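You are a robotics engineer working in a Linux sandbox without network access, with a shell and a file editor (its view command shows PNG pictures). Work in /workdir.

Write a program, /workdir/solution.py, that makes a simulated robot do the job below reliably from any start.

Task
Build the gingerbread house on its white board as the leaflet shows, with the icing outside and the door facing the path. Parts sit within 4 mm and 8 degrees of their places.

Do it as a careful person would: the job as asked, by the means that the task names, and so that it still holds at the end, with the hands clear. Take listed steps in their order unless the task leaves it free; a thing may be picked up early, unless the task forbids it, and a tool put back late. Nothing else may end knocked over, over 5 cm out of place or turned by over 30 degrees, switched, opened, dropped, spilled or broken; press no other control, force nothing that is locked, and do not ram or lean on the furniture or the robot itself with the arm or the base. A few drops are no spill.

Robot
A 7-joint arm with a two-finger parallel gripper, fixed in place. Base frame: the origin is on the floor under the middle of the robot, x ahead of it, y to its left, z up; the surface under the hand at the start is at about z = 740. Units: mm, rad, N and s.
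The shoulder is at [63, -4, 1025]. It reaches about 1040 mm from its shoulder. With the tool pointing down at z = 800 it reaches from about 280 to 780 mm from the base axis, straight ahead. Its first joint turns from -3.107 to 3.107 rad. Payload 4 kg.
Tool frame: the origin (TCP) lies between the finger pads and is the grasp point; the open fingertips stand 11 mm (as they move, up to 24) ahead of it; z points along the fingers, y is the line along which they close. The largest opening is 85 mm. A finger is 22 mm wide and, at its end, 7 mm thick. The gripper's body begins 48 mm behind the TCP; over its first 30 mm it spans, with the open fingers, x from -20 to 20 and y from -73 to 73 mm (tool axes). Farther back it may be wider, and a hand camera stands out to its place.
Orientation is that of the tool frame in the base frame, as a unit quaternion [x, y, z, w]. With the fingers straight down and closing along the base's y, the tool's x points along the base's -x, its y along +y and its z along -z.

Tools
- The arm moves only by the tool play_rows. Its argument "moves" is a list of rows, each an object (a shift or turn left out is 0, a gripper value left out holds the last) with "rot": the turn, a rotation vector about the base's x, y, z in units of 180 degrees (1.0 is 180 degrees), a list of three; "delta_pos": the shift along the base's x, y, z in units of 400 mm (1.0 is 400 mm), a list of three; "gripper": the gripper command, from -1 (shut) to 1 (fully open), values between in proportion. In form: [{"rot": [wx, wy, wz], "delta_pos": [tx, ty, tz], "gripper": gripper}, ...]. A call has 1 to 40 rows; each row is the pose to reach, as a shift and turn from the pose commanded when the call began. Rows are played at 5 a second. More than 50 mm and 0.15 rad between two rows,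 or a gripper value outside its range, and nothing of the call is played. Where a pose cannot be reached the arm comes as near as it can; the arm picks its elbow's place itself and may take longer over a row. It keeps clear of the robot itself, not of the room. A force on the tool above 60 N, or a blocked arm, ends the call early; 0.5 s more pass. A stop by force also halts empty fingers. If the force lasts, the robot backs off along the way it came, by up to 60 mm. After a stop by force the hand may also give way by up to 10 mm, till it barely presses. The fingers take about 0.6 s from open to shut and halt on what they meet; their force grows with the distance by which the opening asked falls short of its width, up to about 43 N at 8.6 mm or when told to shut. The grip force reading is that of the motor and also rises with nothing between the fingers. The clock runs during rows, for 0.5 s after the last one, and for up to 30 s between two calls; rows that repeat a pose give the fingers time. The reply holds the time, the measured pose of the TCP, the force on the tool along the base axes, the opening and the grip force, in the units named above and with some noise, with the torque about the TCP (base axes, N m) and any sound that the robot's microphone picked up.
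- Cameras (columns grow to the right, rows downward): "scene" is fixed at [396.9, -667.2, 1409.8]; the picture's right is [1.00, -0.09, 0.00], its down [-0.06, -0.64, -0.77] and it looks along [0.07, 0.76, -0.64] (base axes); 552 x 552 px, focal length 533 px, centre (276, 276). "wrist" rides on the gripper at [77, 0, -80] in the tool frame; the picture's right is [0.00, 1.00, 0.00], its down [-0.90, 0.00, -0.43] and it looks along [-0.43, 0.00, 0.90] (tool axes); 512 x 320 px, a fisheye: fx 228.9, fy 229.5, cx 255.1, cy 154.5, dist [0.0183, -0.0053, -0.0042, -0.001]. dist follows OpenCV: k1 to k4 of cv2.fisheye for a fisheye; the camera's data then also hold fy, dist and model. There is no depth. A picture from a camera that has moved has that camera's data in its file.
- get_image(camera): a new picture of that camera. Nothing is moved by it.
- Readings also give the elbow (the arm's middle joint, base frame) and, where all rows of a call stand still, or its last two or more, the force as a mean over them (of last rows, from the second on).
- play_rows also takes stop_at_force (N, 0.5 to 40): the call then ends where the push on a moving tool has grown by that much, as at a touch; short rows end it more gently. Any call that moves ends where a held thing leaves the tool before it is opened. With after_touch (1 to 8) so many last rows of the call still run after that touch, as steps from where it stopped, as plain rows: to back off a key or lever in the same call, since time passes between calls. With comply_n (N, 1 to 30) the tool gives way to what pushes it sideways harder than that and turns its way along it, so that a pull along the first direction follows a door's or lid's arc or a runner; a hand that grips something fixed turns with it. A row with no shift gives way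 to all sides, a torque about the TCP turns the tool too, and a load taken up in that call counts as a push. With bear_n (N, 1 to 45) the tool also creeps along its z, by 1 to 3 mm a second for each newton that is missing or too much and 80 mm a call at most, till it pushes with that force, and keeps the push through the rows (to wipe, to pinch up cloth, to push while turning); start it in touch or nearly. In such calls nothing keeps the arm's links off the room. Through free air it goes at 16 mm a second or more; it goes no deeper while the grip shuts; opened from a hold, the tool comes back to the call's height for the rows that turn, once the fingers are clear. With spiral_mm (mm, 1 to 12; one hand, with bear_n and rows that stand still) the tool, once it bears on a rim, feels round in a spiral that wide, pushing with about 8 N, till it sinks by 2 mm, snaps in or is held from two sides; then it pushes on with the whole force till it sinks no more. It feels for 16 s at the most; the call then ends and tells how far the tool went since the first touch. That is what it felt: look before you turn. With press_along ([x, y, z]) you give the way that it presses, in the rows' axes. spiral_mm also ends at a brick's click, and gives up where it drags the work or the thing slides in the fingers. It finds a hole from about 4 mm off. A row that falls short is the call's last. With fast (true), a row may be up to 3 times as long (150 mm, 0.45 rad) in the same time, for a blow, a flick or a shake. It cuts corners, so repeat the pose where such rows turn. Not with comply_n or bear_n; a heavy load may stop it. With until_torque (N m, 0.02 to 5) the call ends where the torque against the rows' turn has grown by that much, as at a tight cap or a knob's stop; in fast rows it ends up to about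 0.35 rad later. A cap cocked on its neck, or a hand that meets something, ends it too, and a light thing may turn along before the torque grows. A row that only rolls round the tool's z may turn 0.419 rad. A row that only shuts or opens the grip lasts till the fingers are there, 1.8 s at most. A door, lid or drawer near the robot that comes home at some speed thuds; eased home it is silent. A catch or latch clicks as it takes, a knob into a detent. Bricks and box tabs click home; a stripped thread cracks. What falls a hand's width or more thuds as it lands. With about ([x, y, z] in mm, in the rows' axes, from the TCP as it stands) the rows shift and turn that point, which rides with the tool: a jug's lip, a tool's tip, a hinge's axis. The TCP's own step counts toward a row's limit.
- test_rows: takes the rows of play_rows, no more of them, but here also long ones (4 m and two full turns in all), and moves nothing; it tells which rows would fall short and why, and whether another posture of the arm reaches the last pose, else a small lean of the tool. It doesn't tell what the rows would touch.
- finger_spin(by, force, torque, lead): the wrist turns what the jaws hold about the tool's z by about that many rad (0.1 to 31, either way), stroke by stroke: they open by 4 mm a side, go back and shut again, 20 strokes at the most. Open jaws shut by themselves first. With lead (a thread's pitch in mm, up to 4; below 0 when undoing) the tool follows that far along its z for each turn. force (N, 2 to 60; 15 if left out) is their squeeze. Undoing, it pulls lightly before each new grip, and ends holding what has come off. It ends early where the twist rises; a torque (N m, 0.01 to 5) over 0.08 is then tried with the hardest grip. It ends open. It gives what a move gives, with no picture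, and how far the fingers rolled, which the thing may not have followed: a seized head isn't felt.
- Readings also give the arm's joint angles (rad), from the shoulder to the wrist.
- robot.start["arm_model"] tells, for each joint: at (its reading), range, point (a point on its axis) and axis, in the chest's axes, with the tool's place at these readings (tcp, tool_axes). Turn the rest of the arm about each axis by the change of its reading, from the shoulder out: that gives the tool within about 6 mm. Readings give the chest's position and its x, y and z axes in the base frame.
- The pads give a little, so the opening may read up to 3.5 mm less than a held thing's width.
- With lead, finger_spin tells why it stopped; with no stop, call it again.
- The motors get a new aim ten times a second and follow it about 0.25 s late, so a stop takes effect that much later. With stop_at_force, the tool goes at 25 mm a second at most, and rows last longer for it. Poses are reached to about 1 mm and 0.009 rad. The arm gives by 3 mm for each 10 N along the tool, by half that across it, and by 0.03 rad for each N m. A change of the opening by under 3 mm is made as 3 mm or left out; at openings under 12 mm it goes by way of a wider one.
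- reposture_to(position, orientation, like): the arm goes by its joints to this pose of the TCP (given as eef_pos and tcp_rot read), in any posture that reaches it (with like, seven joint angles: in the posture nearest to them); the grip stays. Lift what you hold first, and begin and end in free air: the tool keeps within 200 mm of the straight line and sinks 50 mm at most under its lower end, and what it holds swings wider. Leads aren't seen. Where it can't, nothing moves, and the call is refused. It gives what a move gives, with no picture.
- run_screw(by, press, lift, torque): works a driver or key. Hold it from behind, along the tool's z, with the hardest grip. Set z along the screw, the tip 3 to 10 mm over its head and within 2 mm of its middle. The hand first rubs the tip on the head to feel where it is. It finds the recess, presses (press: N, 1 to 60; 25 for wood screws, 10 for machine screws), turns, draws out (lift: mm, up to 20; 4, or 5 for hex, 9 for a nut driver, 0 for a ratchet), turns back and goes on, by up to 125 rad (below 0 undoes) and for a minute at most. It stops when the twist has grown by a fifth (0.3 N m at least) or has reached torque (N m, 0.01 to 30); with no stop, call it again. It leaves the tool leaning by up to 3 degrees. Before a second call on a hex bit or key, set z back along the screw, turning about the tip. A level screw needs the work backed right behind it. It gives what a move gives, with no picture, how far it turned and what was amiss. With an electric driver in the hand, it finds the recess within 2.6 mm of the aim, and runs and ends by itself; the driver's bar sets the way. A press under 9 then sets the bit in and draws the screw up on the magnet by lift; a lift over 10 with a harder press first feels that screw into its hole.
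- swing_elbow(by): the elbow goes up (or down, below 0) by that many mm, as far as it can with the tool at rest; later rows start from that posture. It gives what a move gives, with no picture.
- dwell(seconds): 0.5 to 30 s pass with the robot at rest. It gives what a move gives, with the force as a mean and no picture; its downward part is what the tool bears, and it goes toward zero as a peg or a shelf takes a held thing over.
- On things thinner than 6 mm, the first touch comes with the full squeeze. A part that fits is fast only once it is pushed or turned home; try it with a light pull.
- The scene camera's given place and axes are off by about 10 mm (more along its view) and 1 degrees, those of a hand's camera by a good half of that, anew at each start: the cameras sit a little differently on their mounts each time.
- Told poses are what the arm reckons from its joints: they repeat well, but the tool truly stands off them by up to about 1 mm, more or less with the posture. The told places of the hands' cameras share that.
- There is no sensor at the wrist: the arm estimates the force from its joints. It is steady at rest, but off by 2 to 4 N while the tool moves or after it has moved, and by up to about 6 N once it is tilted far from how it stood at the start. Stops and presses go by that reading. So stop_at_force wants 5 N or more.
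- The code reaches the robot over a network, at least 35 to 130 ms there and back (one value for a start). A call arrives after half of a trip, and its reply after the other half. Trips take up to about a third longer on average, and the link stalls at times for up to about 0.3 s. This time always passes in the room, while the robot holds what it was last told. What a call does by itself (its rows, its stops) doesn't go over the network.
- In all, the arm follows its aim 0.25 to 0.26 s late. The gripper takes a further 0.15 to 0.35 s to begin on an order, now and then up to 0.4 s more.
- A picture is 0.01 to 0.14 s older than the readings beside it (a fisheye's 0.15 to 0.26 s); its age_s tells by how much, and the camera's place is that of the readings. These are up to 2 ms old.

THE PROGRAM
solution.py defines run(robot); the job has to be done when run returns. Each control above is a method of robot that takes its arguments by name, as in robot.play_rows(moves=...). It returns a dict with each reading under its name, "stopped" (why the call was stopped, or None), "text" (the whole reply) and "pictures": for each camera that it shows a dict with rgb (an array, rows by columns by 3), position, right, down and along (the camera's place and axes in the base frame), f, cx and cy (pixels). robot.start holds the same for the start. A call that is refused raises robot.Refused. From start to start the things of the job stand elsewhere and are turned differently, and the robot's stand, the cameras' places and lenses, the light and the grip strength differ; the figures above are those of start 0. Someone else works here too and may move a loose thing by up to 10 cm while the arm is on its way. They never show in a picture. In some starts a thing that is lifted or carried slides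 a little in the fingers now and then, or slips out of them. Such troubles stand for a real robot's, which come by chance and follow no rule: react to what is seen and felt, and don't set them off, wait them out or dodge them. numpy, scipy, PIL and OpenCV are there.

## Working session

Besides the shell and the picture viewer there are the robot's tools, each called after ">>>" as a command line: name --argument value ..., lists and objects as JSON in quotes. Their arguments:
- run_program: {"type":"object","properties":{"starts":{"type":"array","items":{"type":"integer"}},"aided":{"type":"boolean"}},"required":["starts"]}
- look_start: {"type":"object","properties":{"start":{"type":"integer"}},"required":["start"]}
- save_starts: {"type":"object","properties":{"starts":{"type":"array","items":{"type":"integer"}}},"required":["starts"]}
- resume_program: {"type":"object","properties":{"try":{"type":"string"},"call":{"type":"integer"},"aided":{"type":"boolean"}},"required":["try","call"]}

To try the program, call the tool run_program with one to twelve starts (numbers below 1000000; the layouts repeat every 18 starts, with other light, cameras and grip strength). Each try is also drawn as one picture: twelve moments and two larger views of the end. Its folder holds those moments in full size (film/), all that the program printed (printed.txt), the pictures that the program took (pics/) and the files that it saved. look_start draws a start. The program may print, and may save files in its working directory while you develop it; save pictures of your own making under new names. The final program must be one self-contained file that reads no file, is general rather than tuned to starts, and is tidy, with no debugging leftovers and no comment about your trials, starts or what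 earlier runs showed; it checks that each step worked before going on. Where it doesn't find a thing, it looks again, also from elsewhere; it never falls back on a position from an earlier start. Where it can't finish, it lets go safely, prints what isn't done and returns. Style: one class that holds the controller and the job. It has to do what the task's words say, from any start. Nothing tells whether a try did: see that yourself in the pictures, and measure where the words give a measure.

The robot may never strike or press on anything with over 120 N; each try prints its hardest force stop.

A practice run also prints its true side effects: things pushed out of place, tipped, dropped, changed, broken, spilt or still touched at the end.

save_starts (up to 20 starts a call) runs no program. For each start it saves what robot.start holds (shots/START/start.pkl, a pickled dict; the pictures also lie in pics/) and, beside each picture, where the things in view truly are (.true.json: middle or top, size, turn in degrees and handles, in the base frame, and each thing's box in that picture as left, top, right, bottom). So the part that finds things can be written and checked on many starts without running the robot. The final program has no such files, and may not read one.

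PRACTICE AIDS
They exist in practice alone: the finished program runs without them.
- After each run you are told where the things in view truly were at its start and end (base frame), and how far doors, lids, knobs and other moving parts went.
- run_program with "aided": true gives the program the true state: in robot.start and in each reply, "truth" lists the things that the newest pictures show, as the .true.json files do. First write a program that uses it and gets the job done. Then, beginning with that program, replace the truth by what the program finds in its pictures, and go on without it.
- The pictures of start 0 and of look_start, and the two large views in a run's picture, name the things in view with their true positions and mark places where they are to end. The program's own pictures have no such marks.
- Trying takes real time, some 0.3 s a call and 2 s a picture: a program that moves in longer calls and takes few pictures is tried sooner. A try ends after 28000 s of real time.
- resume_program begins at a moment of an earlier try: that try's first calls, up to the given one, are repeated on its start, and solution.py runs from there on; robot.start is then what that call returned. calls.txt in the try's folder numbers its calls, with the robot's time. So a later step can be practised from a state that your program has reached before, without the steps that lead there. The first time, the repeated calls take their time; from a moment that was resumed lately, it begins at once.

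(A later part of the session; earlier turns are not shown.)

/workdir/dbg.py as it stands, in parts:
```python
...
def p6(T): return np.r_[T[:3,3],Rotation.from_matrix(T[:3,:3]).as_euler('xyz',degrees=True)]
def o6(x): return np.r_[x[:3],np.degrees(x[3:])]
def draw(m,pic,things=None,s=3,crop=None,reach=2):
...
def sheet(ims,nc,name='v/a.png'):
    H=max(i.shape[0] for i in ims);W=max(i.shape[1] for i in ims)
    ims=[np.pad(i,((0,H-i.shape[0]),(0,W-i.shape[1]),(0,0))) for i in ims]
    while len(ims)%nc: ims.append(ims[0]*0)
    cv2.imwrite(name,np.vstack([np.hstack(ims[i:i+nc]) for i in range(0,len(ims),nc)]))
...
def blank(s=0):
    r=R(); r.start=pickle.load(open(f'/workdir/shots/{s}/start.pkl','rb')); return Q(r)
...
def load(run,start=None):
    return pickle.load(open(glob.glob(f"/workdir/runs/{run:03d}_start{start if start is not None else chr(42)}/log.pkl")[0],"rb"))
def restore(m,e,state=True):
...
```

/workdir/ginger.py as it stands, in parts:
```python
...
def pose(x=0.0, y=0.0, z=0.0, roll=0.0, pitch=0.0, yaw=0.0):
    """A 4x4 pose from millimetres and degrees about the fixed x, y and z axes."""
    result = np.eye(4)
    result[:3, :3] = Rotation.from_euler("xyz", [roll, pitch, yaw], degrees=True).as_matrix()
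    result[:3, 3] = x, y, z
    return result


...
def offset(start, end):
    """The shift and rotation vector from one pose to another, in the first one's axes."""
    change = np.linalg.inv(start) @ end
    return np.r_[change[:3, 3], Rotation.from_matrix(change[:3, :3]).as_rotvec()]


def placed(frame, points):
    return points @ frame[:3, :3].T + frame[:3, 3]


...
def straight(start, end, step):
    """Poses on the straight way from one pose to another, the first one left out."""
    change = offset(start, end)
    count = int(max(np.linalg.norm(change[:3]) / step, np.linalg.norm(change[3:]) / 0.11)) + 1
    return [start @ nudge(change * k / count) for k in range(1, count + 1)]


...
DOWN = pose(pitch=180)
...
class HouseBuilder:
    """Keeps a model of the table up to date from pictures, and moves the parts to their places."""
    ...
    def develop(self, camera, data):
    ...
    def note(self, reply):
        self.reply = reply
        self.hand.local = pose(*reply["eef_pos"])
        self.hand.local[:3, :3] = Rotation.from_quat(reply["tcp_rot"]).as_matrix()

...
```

View /workdir/v/a.png

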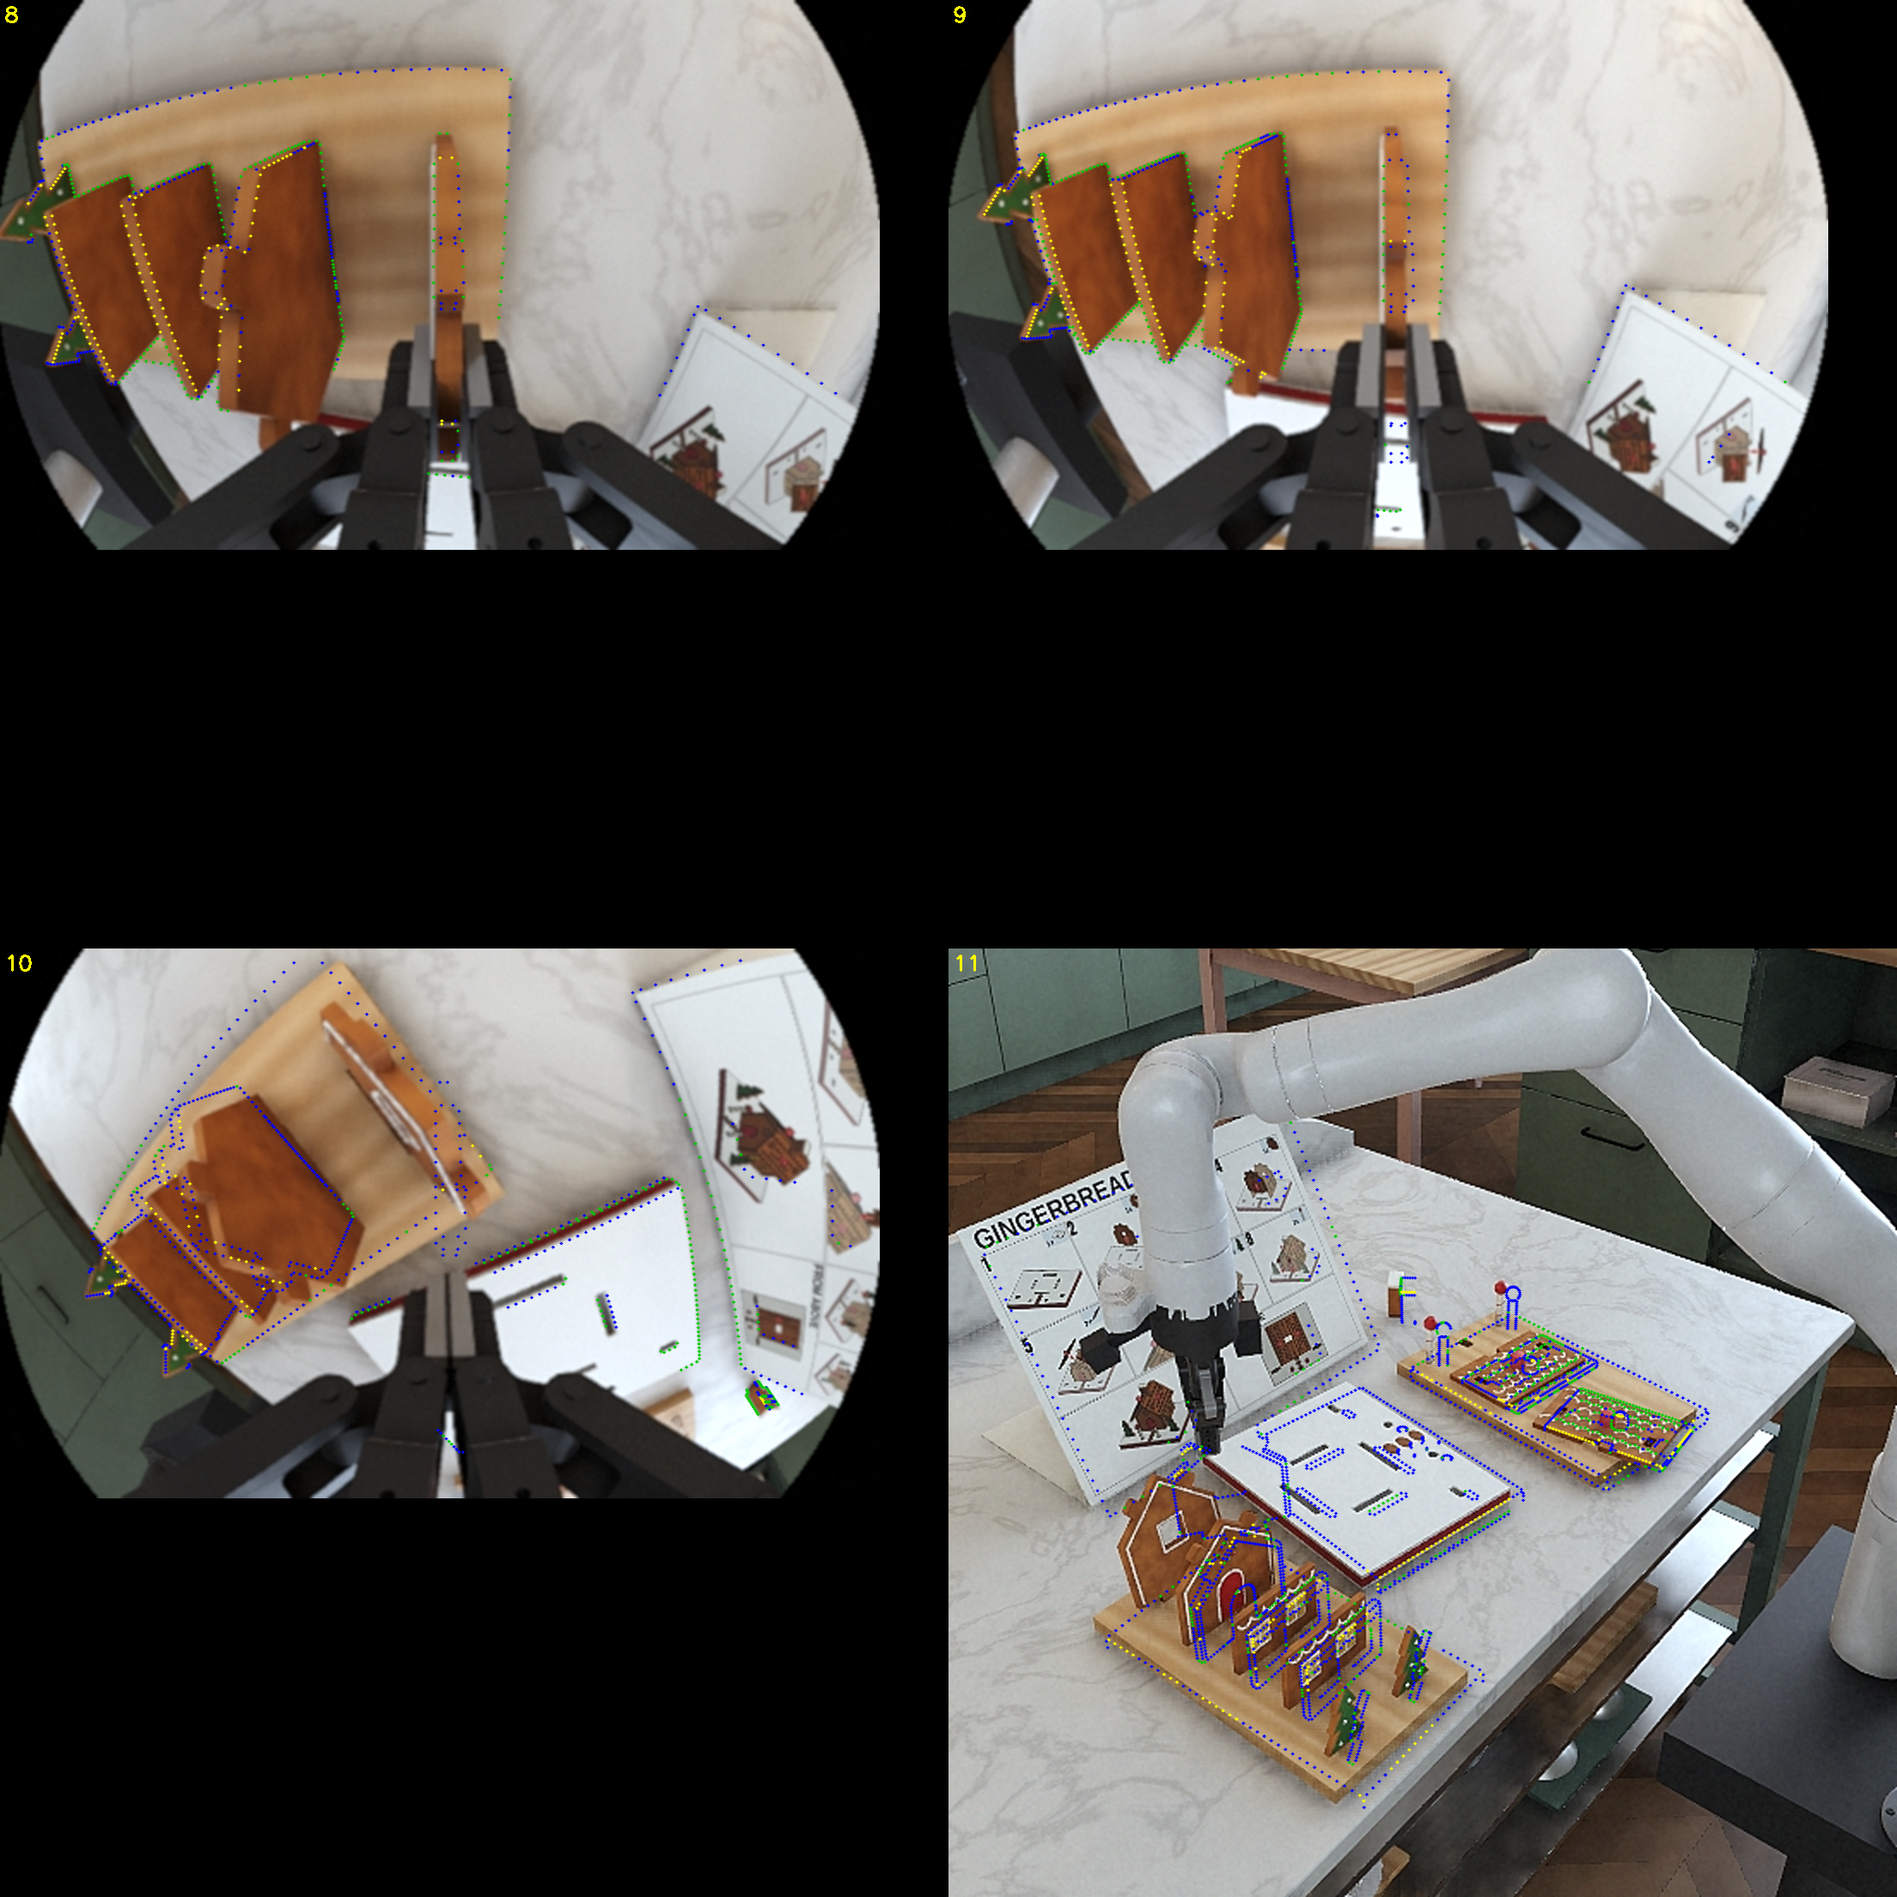

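```bash
cd /workdir && for s in 11 9; do echo ==== $s; cut -c1-200 runs/017_start$s/dev.txt | grep -v "^  File\|^    [a-z~^]" | tail -n 46; done; echo ==== 10; grep -n -A14 "plan chimney" runs/017_start10/dev.txt | cut -c1-200 | head -n 60
```

```text
==== 11
#62 c169 t=327 put wrist real=418 q=[ 0.1  0.7  0.2  1.5 -0.2  1.  -1.2]
     TRUTH tree [588.0, 23.0, 816.0] 105.0 1 mine-true [-0.3 -1.3  6.8]
   hold tree 6.80 0.67 0.63 [-0.85 -0.13  0.03  0.03  0.05  0.04] 2.38
   track board 0.86 0.58 [ 0.26 -0.18  0.39 -0.04 -0.14 -0.05]
#63 c172 t=330 put wrist real=424 q=[ 0.1  0.7  0.2  1.5 -0.2  0.9 -1.2]
     TRUTH tree [587.0, 24.0, 795.0] 105.0 1 mine-true [ 0.2 -1.6  6.8]
   hold tree 6.80 0.60 0.62 [-0.06 -0.01 -0.06 -0.05 -0.13  0.02] 2.38
   track board 0.83 0.56 [ 0.12  0.28  0.1   0.06 -0.09  0.01]
   entry tree [-0.19 -0.19 13.92 -0.14  0.04  0.35]
   short clock: 333.9 | eef_pos: [588.0, 23.9, 824.2] | tcp_rot: [0.792, -0.611, -0.019, -0.009] | force: [0.2, -0.4, 1.7] | ft_torque: [-0.09, 0.14, -0.11] | finger_gap: 6.8 | gripper_force: 26.1 | j
   seated tree [ 0.12  0.08  6.91  0.19 -0.25 -0.2 ] [ 0.2 -0.4  1.7]
#64 c175 t=334 put wrist real=433 q=[ 0.1  0.8  0.2  1.5 -0.2  0.9 -1.2]
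     TRUTH tree [588.0, 24.0, 789.0] 105.0 1 mine-true [-0.3 -1.9  5.8]
#65 c178 t=337 put wrist real=439 q=[ 0.1  0.7  0.2  1.5 -0.2  1.  -1.2]
     TRUTH tree [588.0, 23.0, 817.0] 105.0 1 mine-true [-0.4 -1.4  5.9]
   hold tree 6.80 0.73 0.62 [ 0.34  0.12 -0.69 -0.03 -1.63 -0.04] 2.32
   track board 0.87 0.55 [ 0.32 -0.13  0.05  0.01 -0.05  0.04]
#66 c181 t=341 put wrist real=444 q=[ 0.2  0.7  0.2  1.5 -0.2  0.9 -1.2]
     TRUTH tree [588.0, 25.0, 796.0] 105.0 1 mine-true [ 0.1 -2.   5.9]
   hold tree 6.80 0.85 0.62 [ 0.67 -0.13 -1.06 -0.02 -1.45  0.07] 2.39
   track board 0.84 0.59 [ 0.45 -0.8   0.9   0.05 -0.04 -0.07]
   entry tree [ 0.25 -0.48 12.31 -0.23 -1.46  0.18]
   short clock: 344.4 | eef_pos: [587.7, 26.5, 824.6] | tcp_rot: [0.791, -0.612, 0.003, 0.006] | force: [-2.8, -0.1, 1.1] | ft_torque: [0.05, -0.31, -0.03] | finger_gap: 6.8 | gripper_force: 25.9 | jo
   seated tree [-0.1   0.4   4.91 -0.11 -0.2  -0.3 ] [-2.8 -0.1  1.1]
#67 c184 t=344 put wrist real=451 q=[ 0.2  0.8  0.2  1.5 -0.2  0.9 -1.2]
     TRUTH tree [588.0, 24.0, 789.0] 104.0 2 mine-true [-0.1 -1.7  4.5]
#68 c187 t=348 put wrist real=456 q=[ 0.2  0.7  0.2  1.5 -0.2  1.  -1.2]
     TRUTH tree [588.0, 25.0, 819.0] 105.0 2 mine-true [-0.1 -2.   4.4]
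   hold tree 6.80 0.82 0.64 [ 0.05  0.14  0.05 -0.07 -0.16 -0.04] 2.31
   track board 0.85 0.57 [-0.91  0.52 -0.94  0.02  0.01 -0.04]
#69 c190 t=351 put wrist real=461 q=[ 0.2  0.7  0.2  1.5 -0.2  0.9 -1.2]
     TRUTH tree [588.0, 24.0, 797.0] 105.0 3 mine-true [-0.7 -1.5  4.5]
   hold tree 6.80 0.68 0.65 [-0.04  0.09  0.05 -0.   -0.06 -0.04] 2.26
   track board 0.85 0.58 [ 0.19  0.45 -0.03  0.01 -0.05  0.13]
   entry tree [ 0.05 -0.04 14.15  0.   -0.2  -0.31]
   short clock: 354.9 | eef_pos: [587.7, 26.6, 824.4] | tcp_rot: [0.794, -0.607, 0.003, 0.009] | force: [0.1, 1.8, 3.1] | ft_torque: [-0.19, 0.09, 0.01] | finger_gap: 6.8 | gripper_force: 25.8 | joint
   seated tree [ 0.4   0.05  5.91  0.06 -0.18  0.19] [0.1 1.8 3.1]
#70 c193 t=355 put wrist real=467 q=[ 0.2  0.8  0.2  1.5 -0.2  0.9 -1.2]
     TRUTH tree [588.0, 24.0, 789.0] 105.0 2 mine-true [-0.3 -1.6  4.5]
Traceback (most recent call last):
RuntimeError: jam
#71 c195 t=357 run wrist real=470 q=[ 0.2  0.7  0.2  1.5 -0.2  1.  -1.2]
     TRUTH tree [587.0, 24.0, 818.0] 105.0 2 mine-true [ 0.2 -1.8  4.5]
#72 c196 t=357 run scene real=471 q=[ 0.2  0.7  0.2  1.5 -0.2  1.  -1.2]
     TRUTH tree [587.0, 24.0, 818.0] 105.0 2 mine-true [ 0.2 -1.8  4.5]
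==== 9
#34 c93 t=197 put wrist real=249 q=[ 0.4  0.9  0.8  1.2 -0.6  1.3  0.2]
     TRUTH door gable [652.0, 8.0, 846.0] -12.0 1 mine-true [ 0.5  1.2 -0.4]
   hold door gable 6.90 0.97 0.89 [-0.    0.08  0.19  0.04  0.13  0.04] 5.88
   track board 0.87 0.58 [ 0.14 -0.1   0.07 -0.07 -0.05 -0.03]
#35 c96 t=201 put wrist real=254 q=[ 0.4  0.9  0.8  1.2 -0.6  1.3  0.2]
     TRUTH door gable [654.0, 13.0, 826.0] -12.0 0 mine-true [ 0.3  1.8 -1.2]
   hold door gable 6.90 0.94 0.86 [-0.02 -0.07 -0.08 -0.06 -0.09 -0.06] 6.42
   track board 0.83 0.58 [-0.11 -0.29 -0.07 -0.06 -0.07  0.06]
   entry door gable [ 1.54  0.08 14.04 -0.1  -0.17 -0.  ]
   short clock: 204.1 | eef_pos: [652.2, 14.8, 868.3] | tcp_rot: [0.994, -0.105, -0.004, -0.001] | force: [-1.1, 2.0, 1.3] | ft_torque: [-0.13, -0.34, 0.02] | finger_gap: 6.9 | gripper_force: 27.4 | j
   seated door gable [-1.41  0.27  6.2   0.02  0.27 -0.14] [-1.1  2.   1.3]
#36 c99 t=204 put wrist real=259 q=[ 0.4  0.9  0.8  1.2 -0.6  1.3  0.2]
     TRUTH door gable [653.0, 14.0, 818.0] -12.0 1 mine-true [ 0.1  1.3 -1.4]
#37 c102 t=208 put wrist real=264 q=[ 0.4  0.9  0.8  1.2 -0.6  1.3  0.2]
     TRUTH door gable [652.0, 8.0, 846.0] -12.0 0 mine-true [ 0.9  1.2 -0.2]
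   hold door gable 6.90 0.94 0.88 [-0.19  0.05 -0.09  0.07  0.07  0.09] 6.63
   track board 0.89 0.58 [ 0.12  0.23 -0.02 -0.06 -0.05 -0.  ]
#38 c105 t=211 put wrist real=268 q=[ 0.4  0.9  0.8  1.2 -0.6  1.3  0.2]
     TRUTH door gable [653.0, 13.0, 826.0] -12.0 0 mine-true [ 0.7  1.8 -1.1]
   hold door gable 6.90 0.93 0.86 [ 0.07 -0.09  0.03 -0.07 -0.02 -0.05] 7.09
   track board 0.85 0.57 [-0.13 -0.44  0.04 -0.02 -0.03 -0.04]
   entry door gable [ 1.05  0.1  14.11 -0.06  0.03  0.07]
   short clock: 214.9 | eef_pos: [652.2, 14.6, 868.7] | tcp_rot: [0.995, -0.104, -0.002, 0.001] | force: [0.5, 2.8, 1.3] | ft_torque: [-0.44, 0.03, -0.01] | finger_gap: 6.9 | gripper_force: 27.3 | joi
   seated door gable [-1.   -0.13  6.47 -0.1   0.14  0.06] [0.5 2.8 1.3]
#39 c108 t=215 put wrist real=274 q=[ 0.4  0.9  0.8  1.2 -0.6  1.3  0.2]
     TRUTH door gable [653.0, 13.0, 818.0] -12.0 0 mine-true [ 0.3  1.5 -0.4]
#40 c111 t=218 put wrist real=279 q=[ 0.4  0.9  0.8  1.2 -0.6  1.3  0.1]
     TRUTH door gable [652.0, 8.0, 846.0] -12.0 0 mine-true [-0.2  1.2 -0.7]
   hold door gable 6.90 0.94 0.88 [-0.18  0.07 -0.04  0.05  0.11  0.07] 7.18
   track board 0.89 0.58 [-0.17  0.55 -0.2  -0.04  0.02  0.08]
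#41 c114 t=222 put wrist real=284 q=[ 0.4  0.9  0.7  1.2 -0.6  1.3  0.1]
     TRUTH door gable [653.0, 14.0, 826.0] -12.0 0 mine-true [ 0.2  1.5 -1.3]
   hold door gable 6.90 0.94 0.89 [ 0.06 -0.02  0.13 -0.04  0.05  0.01] 7.27
   track board 0.80 0.59 [ 0.03 -0.17  0.11 -0.   -0.   -0.03]
   entry door gable [ 0.51  0.36 14.12  0.04  0.15  0.11]
   short clock: 225.4 | eef_pos: [652.2, 15.5, 868.9] | tcp_rot: [0.995, -0.105, 0.001, 0.003] | force: [-1.2, 2.3, 1.1] | ft_torque: [-0.23, 0.02, -0.05] | finger_gap: 6.9 | gripper_force: 27.5 | joi
   seated door gable [-0.55  0.08  6.82 -0.23 -0.08 -0.02] [-1.2  2.3  1.1]
#42 c117 t=225 put wrist real=290 q=[ 0.4  0.9  0.7  1.2 -0.6  1.2  0.1]
     TRUTH door gable [653.0, 14.0, 818.0] -12.0 0 mine-true [ 0.3  1.5 -0.5]
Traceback (most recent call last):
RuntimeError: jam
#43 c119 t=227 run wrist real=292 q=[ 0.4  0.9  0.7  1.2 -0.6  1.3  0.1]
     TRUTH door gable [653.0, 14.0, 847.0] -12.0 0 mine-true [ 0.2  1.1 -1. ]
#44 c120 t=227 run scene real=293 q=[ 0.4  0.9  0.7  1.2 -0.6  1.3  0.1]
     TRUTH door gable [653.0, 14.0, 847.0] -12.0 0 mine-true [ 0.2  1.1 -1. ]
==== 10
173:   plan chimney 6.06 [ -0.   0.  62. 180.   0. 180.]
174-#48 c134 t=273 reach wrist real=334 q=[-0.1  1.1  0.2  0.6 -0.2  1.4 -1.4]
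175-   track chimney 0.82 0.96 [-0.03 -0.44 -0.   -0.01  0.04 -1.38]
176-#49 c136 t=276 reach wrist real=337 q=[-0.   1.2  0.2  0.7 -0.2  1.3 -1.5]
177-   track chimney 0.52 0.96 [ 0.19 -0.52 -0.    0.02  0.04 -0.53]
178:   plan chimney 6.19 [ -0.   0.  62. 180.   0. 180.]
179-#50 c139 t=278 reach wrist real=340 q=[-0.   1.1  0.3  0.6 -0.2  1.4 -1.5]
180-   track chimney 0.76 0.96 [-0.15  0.34 -0.01  0.    0.03  0.99]
181-#51 c141 t=281 reach wrist real=342 q=[-0.   1.2  0.2  0.7 -0.2  1.3 -1.4]
182-   track chimney 0.49 0.96 [ 0.1  -0.33 -0.01  0.03  0.   -0.41]
183:   plan chimney 6.07 [ -0.   0.  62. 180.   0. 180.]
184-#52 c144 t=284 reach wrist real=345 q=[-0.   1.1  0.2  0.6 -0.2  1.4 -1.4]
185-   track chimney 0.81 0.96 [ 0.14 -0.37 -0.    0.    0.03 -0.69]
186-#53 c146 t=286 reach wrist real=348 q=[-0.   1.2  0.3  0.7 -0.2  1.3 -1.5]
187-   track chimney 0.53 0.95 [-0.3  -0.43  0.    0.04  0.04 -0.93]
188:   plan chimney 6.19 [ -0.   0.  62. 180.   0. 180.]
189-#54 c149 t=289 reach wrist real=351 q=[-0.   1.1  0.2  0.6 -0.2  1.4 -1.5]
190-   track chimney 0.77 0.95 [-0.35  0.03 -0.01 -0.    0.02  0.18]
191-#55 c151 t=291 reach wrist real=354 q=[-0.   1.2  0.2  0.6 -0.2  1.3 -1.4]
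192-   track chimney 0.52 0.96 [ 0.83 -0.36 -0.    0.03  0.05 -0.17]
193-   plan tree 6.15 [  0.  -0.  58. 180.   0.  -0.]
194-#56 c155 t=301 reach wrist real=362 q=[ 1.   0.7  0.3  1.5 -0.2  1.  -2.4]
195-   track rack 0.92 0.69 [-1.27 -0.09 -0.62 -0.19 -0.04 -0.02]
196-   part tree [0.9] [  41.83 -119.99    0.02   -0.1    -0.05    0.  ]
197-#57 c157 t=304 reach wrist real=365 q=[ 1.   0.8  0.3  1.5 -0.3  0.9 -2.4]
198-   track rack 0.88 0.71 [-0.01 -0.02  0.13 -0.07  0.02  0.06]
199-   gripped tree 6.80 39.40 [0.73 0.07 0.07 0.17 0.16 0.11]
200-#58 c159 t=306 take wrist real=369 q=[ 1.   0.8  0.3  1.5 -0.3  0.9 -2.4]
201-     TRUTH tree [430.0, 390.0, 784.0] -101.0 0 mine-true [-0.1  1.3 -1. ]
202-   hold tree 6.80 0.33 0.64 [-0.09 -0.14 -0.05 -0.05  0.05 -0.05] 3.87
```

```bash
cd /workdir && grep "short" runs/017_start9/dev.txt | head -n 2; grep -n "seated\|entry\|verify" runs/017_start9/dev.txt; python - <<'E'
from dbg import *
L=load(17,9); m=blank(0)
for i in (35,36,38,39):
    p=restore(m,L[i]); T={t['name']:t for t in L[i]['truth']}
    b=T['slotted house board']; g=T['gingerbread door gable']
    print(i,b['centre'],b['yaw'],p6(m.board.local), g['centre'],g['yaw'],g['tilt'],[ (t['centre'],t['yaw'],t['tilt']) for t in L[i]['truth'] if 'wall' in t['name'] and 'rack' not in t['name'] or 'window' in t['name']])
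ims=[]
for i in (35,36):
    p=restore(m,L[i]); ims.append(draw(m,p,None,s=4,crop=(150,20,380,230))); ims.append(draw(m,p,[],s=4,crop=(150,20,380,230)))
sheet(ims,2)
E
```

```text
   short clock: 193.7 | eef_pos: [652.7, 14.7, 868.1] | tcp_rot: [0.995, -0.105, -0.005, -0.001] | force: [-0.5, 2.7, 0.0] | ft_torque: [-0.32, -0.09, 0.03] | finger_gap: 6.9 | gripper_force: 27.6 | joint angles: [0.382, 0.922, 0.785, 1.194, -0.63, 1.276, 0.169] | elbow: [376.1, 119.0, 1276.1] | joints allow a turn about the tool's z of: [3.491, -3.84] | chest position: [-0.0, -0.0, 1024.7] | chest axes: [[1.0, 0.0, 0.0], [0.0, 1.0, 0.0], [0.0, 0.0, 1.0]] | stopped in row 10: the force on the tool changed by as much as was asked; the commanded pose now lies on the row's line, as far along as the tool got [ 0.7   0.05  5.97  0.1   0.22 -0.09]
   short clock: 204.1 | eef_pos: [652.2, 14.8, 868.3] | tcp_rot: [0.994, -0.105, -0.004, -0.001] | force: [-1.1, 2.0, 1.3] | ft_torque: [-0.13, -0.34, 0.02] | finger_gap: 6.9 | gripper_force: 27.4 | joint angles: [0.375, 0.915, 0.766, 1.197, -0.616, 1.267, 0.162] | elbow: [375.2, 117.0, 1278.0] | joints allow a turn about the tool's z of: [3.491, -3.84] | chest position: [-0.0, -0.0, 1024.7] | chest axes: [[1.0, 0.0, 0.0], [0.0, 1.0, 0.0], [0.0, 0.0, 1.0]] | stopped in row 9: the force on the tool changed by as much as was asked; the commanded pose now lies on the row's line, as far along as the tool got [ 0.97  0.25  6.19 -0.02  0.27 -0.14]
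40:   entry window gable [-0.66 -0.84 14.56 -0.11 -0.38  0.23]
41:   seated window gable [ 0.35 -0.27  0.87  0.02 -0.08  0.11] [ 1.   3.  -0.5]
44:   verify window gable [0.94] 0.89 [-0.15 -0.08 -0.1  -0.04  0.    0.09]
66:   entry wall [-0.11  0.31 13.62  0.   -0.17  0.2 ]
67:   seated wall [-0.84  0.16 -0.35 -0.04  0.3  -0.22] [1.2 2.2 0.5]
70:   verify wall [0.96] 0.90 [ 0.06  0.06 -0.   -0.11 -0.05 -0.02]
92:   entry wall [ 0.41 -1.09 14.18 -0.55  0.05  0.11]
93:   seated wall [ 0.27  0.33  0.45  0.04 -0.02  0.04] [1.7 0.  1.7]
96:   verify wall [0.78] 0.76 [ 0.21 -0.17  0.02 -0.32  0.04 -0.09]
118:   entry door gable [ 2.04 -0.86 14.51  0.16 -0.19 -0.03]
120:   seated door gable [-1.05 -0.14  5.98 -0.1   0.22 -0.08] [-0.5  2.7  0. ]
131:   entry door gable [ 1.54  0.08 14.04 -0.1  -0.17 -0.  ]
133:   seated door gable [-1.41  0.27  6.2   0.02  0.27 -0.14] [-1.1  2.   1.3]
144:   entry door gable [ 1.05  0.1  14.11 -0.06  0.03  0.07]
146:   seated door gable [-1.   -0.13  6.47 -0.1   0.14  0.06] [0.5 2.8 1.3]
157:   entry door gable [ 0.51  0.36 14.12  0.04  0.15  0.11]
159:   seated door gable [-0.55  0.08  6.82 -0.23 -0.08 -0.02] [-1.2  2.3  1.1]
35 [659.0, 48.0, 750.0] -13.0 [660.43  49.63 760.12  -0.1    0.14 -12.4 ] [654.0, 13.0, 826.0] -12.0 0 [([675.0, 118.0, 811.0], 168.0, 0), ([714.0, 55.0, 787.0], 78.0, 0), ([613.0, 77.0, 787.0], -103.0, 0)]
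36 [659.0, 48.0, 750.0] -13.0 [660.26  49.37 760.05  -0.16   0.07 -12.35] [653.0, 14.0, 818.0] -12.0 1 [([675.0, 118.0, 811.0], 168.0, 0), ([714.0, 55.0, 787.0], 78.0, 0), ([613.0, 77.0, 787.0], -103.0, 0)]
38 [659.0, 48.0, 750.0] -13.0 [660.43  49.58 760.03  -0.22   0.02 -12.35] [653.0, 13.0, 826.0] -12.0 0 [([675.0, 118.0, 811.0], 168.0, 0), ([714.0, 55.0, 787.0], 78.0, 0), ([613.0, 77.0, 787.0], -103.0, 0)]
39 [659.0, 48.0, 750.0] -13.0 [660.21  49.17 760.07  -0.24  -0.01 -12.39] [653.0, 13.0, 818.0] -12.0 0 [([675.0, 118.0, 811.0], 168.0, 0), ([714.0, 55.0, 787.0], 78.0, 0), ([613.0, 77.0, 787.0], -103.0, 0)]
```

View /workdir/v/a.png

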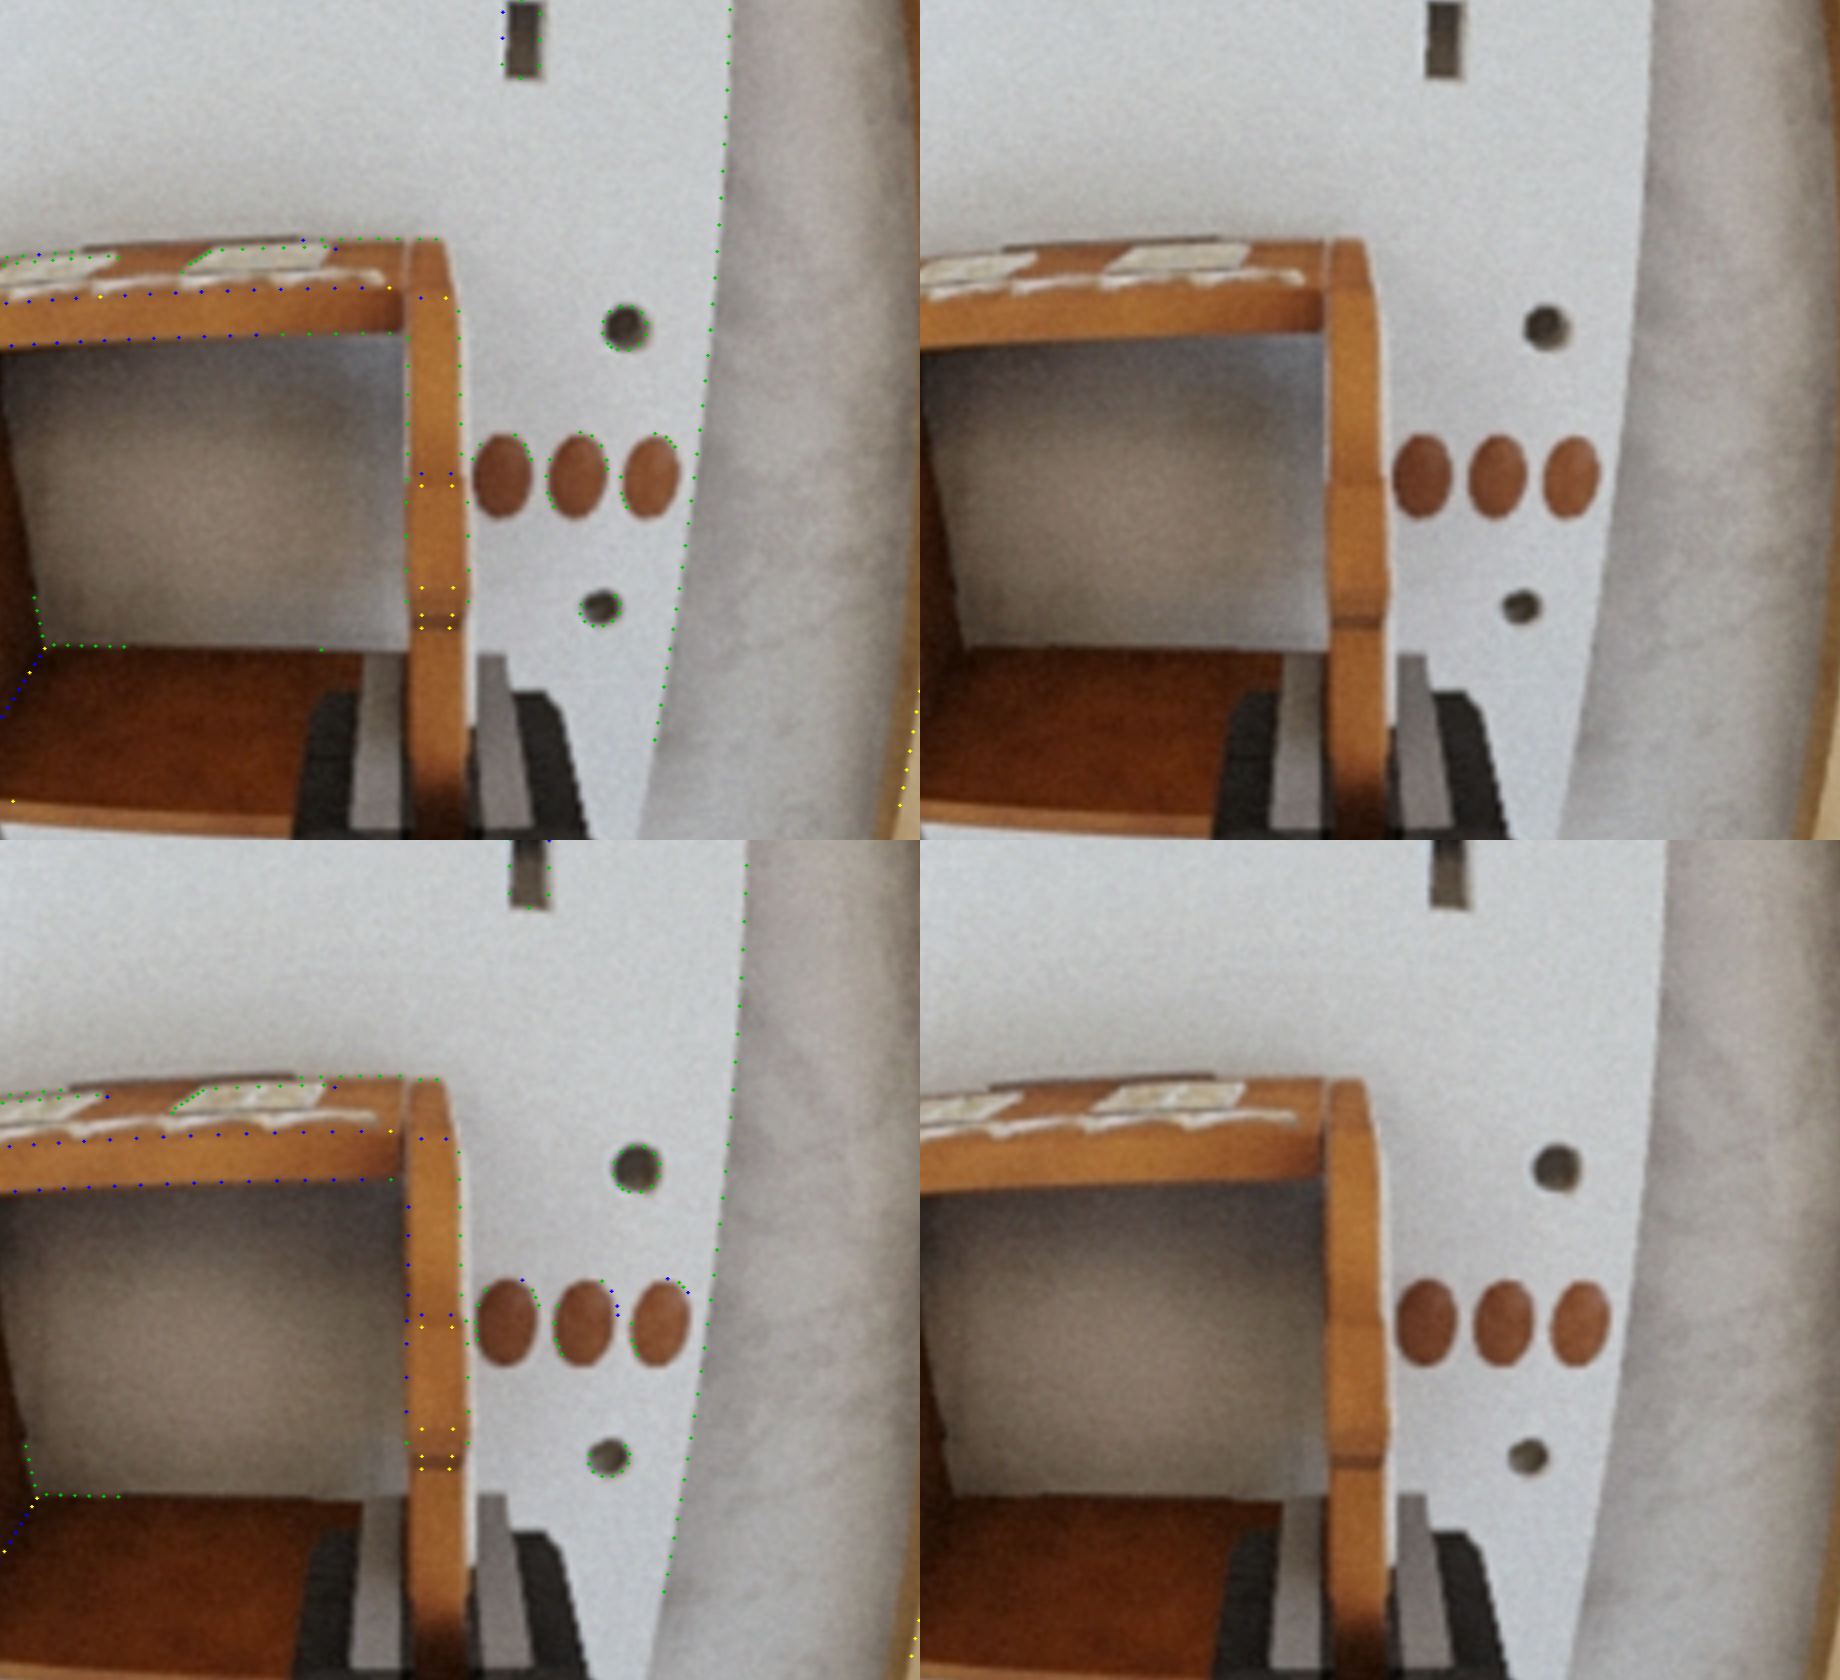

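```bash
cd /workdir && cp solution.py dev_wrapper.py && cat > exp1.py <<'E'
import numpy as np
from ginger import *
np.set_printoptions(suppress=True,precision=2,linewidth=200)
def run(robot):
    b=HouseBuilder(robot)
    b.develop('wrist',robot.start['pictures']['wrist'])
    cmd=b.hand.local.copy()
    def go(poses,tag,**kw):
        nonlocal cmd
        rows=[{"delta_pos":((g[:3,3]-cmd[:3,3])/400).tolist(),"rot":(Rotation.from_matrix(g[:3,:3]@cmd[:3,:3].T).as_rotvec()/np.pi).tolist()} for g in poses]
        b.note(robot.play_rows(moves=rows,**kw)); cmd=poses[-1]
        e=b.hand.local[:3,3]-cmd[:3,3]; r=np.degrees(Rotation.from_matrix(b.hand.local[:3,:3]@cmd[:3,:3].T).as_rotvec())
        tip=placed(b.hand.local,np.array([0,0,110.]))-placed(cmd,np.array([0,0,110.]))
        print(f'{tag:14s}',e,r,'tip',tip,b.reply['force'])
    for goal in (pose(640,20,930,yaw=10)@DOWN,pose(520,100,930,yaw=-70)@DOWN):
        go(straight(cmd,goal,30)+[goal]*2,'travel')
        go([cmd],'wait');go([cmd]*5,'wait')
        go(straight(cmd,pose(z=-20)@cmd,5),'down20',stop_at_force=9)
        go([cmd],'wait')
        for d in ((2,0),(-2,0),(-1,0),(0.5,0),(0.5,0),(0,2),(0,-2),(0,-1),(0,.5),(0,.5)):
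            go([pose(*d)@cmd]*2,f'side{d}')
            go(straight(cmd,pose(z=-3)@cmd,1.5),'  down3',stop_at_force=9)
        go(straight(cmd,pose(z=20)@cmd,5),'up20')
        go(straight(cmd,pose(z=-13)@cmd,1.5),'down13',stop_at_force=9)
        go([cmd],'wait')
E
cat > solution.py <<'E'
import sys
sys.path.insert(0,'/workdir')
from exp1 import run
E
```

```text
(no output)
```

>>> run_program --starts '[9]' --aided true

```text
start 9: the program ran to its end; ended at 70 s after 56 calls; force stops 0; side effects: none; picture: runs/018_start9/film.png
truly, at the start (base frame, mm): slotted house board middle [659.0, 48.0, 750.0], turned -13.0 degrees; gingerbread window gable middle [731.0, 280.0, 807.0], turned -90.0 degrees; gingerbread door gable middle [671.0, 280.0, 807.0], turned -90.0 degrees; gingerbread wall middle [611.0, 280.0, 783.0], turned -90.0 degrees; gingerbread roof middle [653.0, -213.0, 768.0], turned -93.0 degrees; gingerbread fir tree middle [491.0, 323.0, 784.0], turned -90.0 degrees; peppermint stick middle [741.0, -157.0, 781.0], turned -93.0 degrees; gingerbread wall middle [551.0, 281.0, 783.0], turned -90.0 degrees; gingerbread roof middle [510.0, -240.0, 768.0], turned 86.0 degrees; gingerbread fir tree middle [491.0, 239.0, 784.0], turned -90.0 degrees; peppermint stick middle [735.0, -277.0, 781.0], turned -93.0 degrees; gingerbread chimney middle [885.0, -223.0, 767.0], turned -138.0 degrees; wall rack middle [611.0, 280.0, 748.0], turned -90.0 degrees
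truly, at the end (base frame, mm): slotted house board middle [659.0, 48.0, 750.0], turned -13.0 degrees; gingerbread window gable middle [731.0, 280.0, 807.0], turned -90.0 degrees; gingerbread door gable middle [671.0, 280.0, 807.0], turned -90.0 degrees; gingerbread wall middle [611.0, 280.0, 783.0], turned -90.0 degrees; gingerbread roof middle [653.0, -213.0, 768.0], turned -93.0 degrees; gingerbread fir tree middle [491.0, 323.0, 784.0], turned -90.0 degrees; peppermint stick middle [741.0, -157.0, 781.0], turned -93.0 degrees; gingerbread wall middle [551.0, 281.0, 783.0], turned -90.0 degrees; gingerbread roof middle [510.0, -240.0, 768.0], turned 86.0 degrees; gingerbread fir tree middle [491.0, 239.0, 784.0], turned -90.0 degrees; peppermint stick middle [735.0, -277.0, 781.0], turned -93.0 degrees; gingerbread chimney middle [885.0, -223.0, 767.0], turned -138.0 degrees; wall rack middle [611.0, 280.0, 748.0], turned -90.0 degrees; roof rack middle [614.0, -211.0, 748.0], turned -93.0 degrees; leaflet middle [956.0, 96.0, 873.0], turned -89.0 degrees
[-0.4, 1.4, 0.7]
wait           [-0.4 -0.4 -0.5] [-0.04 -0.25 -0.21] tip [ 0.09 -0.47 -0.5 ] [-0.4, 1.5, 0.7]
wait           [-0.4 -0.4 -0.5] [-0.04 -0.25 -0.05] tip [ 0.09 -0.47 -0.5 ] [-0.5, 1.6, 0.8]
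down20         [-0.3  0.2 -0.2] [-0.04 -0.25 -0.21] tip [ 0.19  0.13 -0.2 ] [0.1, 0.7, 2.1]
wait           [-0.4  0.2  0.2] [-0.04 -0.25 -0.21] tip [0.09 0.13 0.2 ] [0.0, 0.5, 2.2]
side(2, 0)     [0.1 0.  0. ] [-0.04 -0.25 -0.21] tip [ 0.59 -0.07  0.  ] [0.2, 1.0, 1.6]
  down3        [ 0.1  0.  -0.3] [-0.04 -0.25 -0.21] tip [ 0.59 -0.07 -0.3 ] [0.4, 1.4, 1.6]
side(-2, 0)    [-0.2 -0.5  0.4] [-0.04 -0.25 -0.21] tip [ 0.29 -0.57  0.4 ] [2.1, 0.5, 1.0]
  down3        [ 0.1 -0.2 -0.2] [-0.04 -0.25 -0.21] tip [ 0.59 -0.27 -0.2 ] [2.1, 0.1, 0.3]
side(-1, 0)    [-0.   0.  -0.1] [-0.04 -0.25 -0.21] tip [ 0.49 -0.07 -0.1 ] [0.7, 1.5, 1.9]
  down3        [-0.   0.   0.4] [-0.04 -0.25 -0.21] tip [ 0.49 -0.07  0.4 ] [2.9, 1.5, 2.4]
side(0.5, 0)   [-0.5  0.   0.4] [-0.04 -0.25 -0.21] tip [-0.01 -0.07  0.4 ] [3.0, 1.5, 2.5]
  down3        [-0.2  0.1 -0.5] [-0.04 -0.25 -0.05] tip [ 0.29  0.03 -0.5 ] [-0.7, 0.2, 3.1]
side(0.5, 0)   [-0.6  0.1 -0.1] [-0.04 -0.25 -0.21] tip [-0.11  0.03 -0.1 ] [-0.7, 0.3, 3.1]
  down3        [-0.8 -0.3 -0.7] [-0.04 -0.25 -0.21] tip [-0.31 -0.37 -0.7 ] [-2.2, 1.0, 1.6]
side(0, 2)     [-0.5 -0.2 -0.1] [-0.04 -0.25 -0.05] tip [-0.01 -0.27 -0.1 ] [0.9, 1.8, 1.5]
  down3        [-0.3 -0.2  0.4] [-0.04 -0.25 -0.21] tip [ 0.19 -0.27  0.4 ] [-0.2, 1.4, 1.9]
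side(0, -2)    [0.1 0.2 0.3] [-0.04 -0.25 -0.21] tip [0.59 0.13 0.3 ] [-0.8, 0.6, 2.0]
  down3        [ 0.2  0.2 -0.3] [-0.04 -0.25 -0.21] tip [ 0.69  0.13 -0.3 ] [-0.5, 2.0, 1.1]
side(0, -1)    [-0.2  0.4 -0.1] [-0.04 -0.25 -0.21] tip [ 0.29  0.33 -0.1 ] [-1.9, 0.7, -0.8]
  down3        [-0.1  0.   0.1] [-0.04 -0.25 -0.21] tip [ 0.39 -0.07  0.1 ] [-0.2, 1.1, 1.4]
side(0, 0.5)   [-0.1 -0.5  0.1] [-0.04 -0.25 -0.21] tip [ 0.39 -0.57  0.1 ] [0.0, 1.0, 1.4]
  down3        [-0.1 -0.6  0.1] [-0.04 -0.25 -0.21] tip [ 0.39 -0.67  0.1 ] [1.5, 1.6, -0.3]
side(0, 0.5)   [ 0.4 -0.1  0.3] [-0.04 -0.25 -0.05] tip [ 0.89 -0.17  0.3 ] [-0.9, 1.4, 0.5]
  down3        [ 0.2 -0.1 -0.1] [-0.04 -0.25 -0.21] tip [ 0.69 -0.17 -0.1 ] [1.5, 1.2, 0.5]
up20           [ 0.2 -0.1  0.2] [ 0.06 -0.32 -0.21] tip [0.81 0.01 0.2 ] [1.7, 1.8, 1.6]
down13         [-0.1  0.1  0.2] [-0.04 -0.25 -0.21] tip [0.39 0.03 0.2 ] [-0.5, -0.1, 1.1]
wait           [-0.1  0.   0.4] [-0.04 -0.25 -0.21] tip [ 0.39 -0.07  0.4 ] [-0.6, -0.1, 1.2]
```

```bash
cd /workdir && python - <<'E'
from dbg import *
for s in (9,3):
    L=load(17,s); m=blank(0); E=[]
    for i,e in enumerate(L):
        if e['camera']!='wrist': continue
        m.note(e['reply']); a=m.hand.local.copy()
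        d=e['data']; told=pose(*d['position']); told[:3,:3]=Rotation.from_matrix(np.array([d['right'],d['down'],d['along']]).T).as_matrix()
        b=told@np.linalg.inv(e['state'][2]); E.append(o6(offset(a,b)))
        if s==9 and i>28: print(i,e['tag'],E[-1],d['position'],d['along'],e['reply']['eef_pos'],e['reply']['tcp_rot'])
    E=np.array(E); print(E.mean(0),E.std(0))
E
```

```text
29 take [ 0.47 -0.52  0.06  0.09 -0.03 -0.03] [672.7 205.3 937.2] [-0.    0.43 -0.9 ] [671.4, 282.1, 857.4] [0.709, -0.705, -0.001, 0.001]
30 take [ 0.36 -0.54  0.15  0.04  0.13 -0.07] [672.8 204.9 965.6] [-0.    0.43 -0.9 ] [671.6, 281.6, 885.9] [0.709, -0.705, -0.001, -0.001]
31 put [ 1.49  0.23  0.07  0.02  0.05 -0.  ] [727.8  -8.8 974.6] [-0.43  0.1  -0.9 ] [651.3, 8.5, 895.4] [0.994, -0.107, -0.004, -0.004]
32 put [ 1.41 -0.03 -0.03 -0.02 -0.02 -0.05] [729.6  -3.1 956.3] [-0.42  0.09 -0.9 ] [653.4, 13.3, 876.6] [0.995, -0.105, -0.001, -0.003]
33 put [ 1.14 -0.2  -0.07  0.04 -0.06 -0.15] [729.4  -1.2 947.2] [-0.43  0.09 -0.9 ] [652.7, 14.7, 868.1] [0.995, -0.105, -0.005, -0.001]
34 put [ 1.5  -0.02 -0.17  0.05 -0.03 -0.1 ] [728.4  -7.4 976.3] [-0.43  0.09 -0.9 ] [651.6, 8.8, 896.9] [0.995, -0.105, -0.004, -0.001]
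35 put [ 1.36 -0.08  0.16  0.05 -0.04 -0.02] [729.1  -1.1 956. ] [-0.42  0.09 -0.9 ] [653.0, 14.6, 876.3] [0.995, -0.104, 0.0, 0.001]
36 put [ 1.42 -0.16  0.28  0.04 -0.06 -0.14] [729.   -1.2 947.2] [-0.43  0.09 -0.9 ] [652.2, 14.8, 868.3] [0.994, -0.105, -0.004, -0.001]
37 put [ 1.34 -0.02 -0.08  0.07 -0.07 -0.12] [727.9  -6.8 977. ] [-0.42  0.09 -0.9 ] [651.8, 9.0, 897.1] [0.995, -0.105, 0.0, 0.001]
38 put [ 1.26 -0.04  0.06  0.03 -0.   -0.12] [728.9  -1.1 956.1] [-0.42  0.09 -0.9 ] [652.8, 14.6, 876.4] [0.995, -0.105, -0.001, 0.001]
39 put [ 1.5   0.21 -0.37  0.1   0.09  0.01] [728.5  -1.5 948.8] [-0.42  0.09 -0.9 ] [652.2, 14.6, 868.7] [0.995, -0.104, -0.002, 0.001]
40 put [ 1.22  0.01  0.    0.08 -0.09 -0.13] [726.9  -6.8 976.5] [-0.42  0.09 -0.9 ] [650.9, 9.0, 896.7] [0.995, -0.105, 0.0, 0.001]
41 put [ 1.22  0.03  0.1   0.07  0.03 -0.12] [728.4  -0.5 956. ] [-0.42  0.09 -0.9 ] [652.4, 15.3, 876.3] [0.995, -0.105, -0.001, 0.001]
42 put [ 1.23  0.04  0.06  0.08 -0.03 -0.12] [728.    0.  948.9] [-0.42  0.08 -0.9 ] [652.2, 15.5, 868.9] [0.995, -0.105, 0.001, 0.003]
43 run [ 1.27 -0.27  0.07  0.04  0.06 -0.08] [728.4  -1.1 977. ] [-0.42  0.09 -0.9 ] [652.2, 14.6, 897.4] [0.995, -0.105, -0.002, 0.0]
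[ 0.81  0.02  0.06  0.04  0.01 -0.08] [0.46 0.54 0.18 0.04 0.05 0.05]
[-0.04  0.67 -0.36 -0.01 -0.12  0.04] [0.43 0.32 0.2  0.07 0.06 0.03]
```

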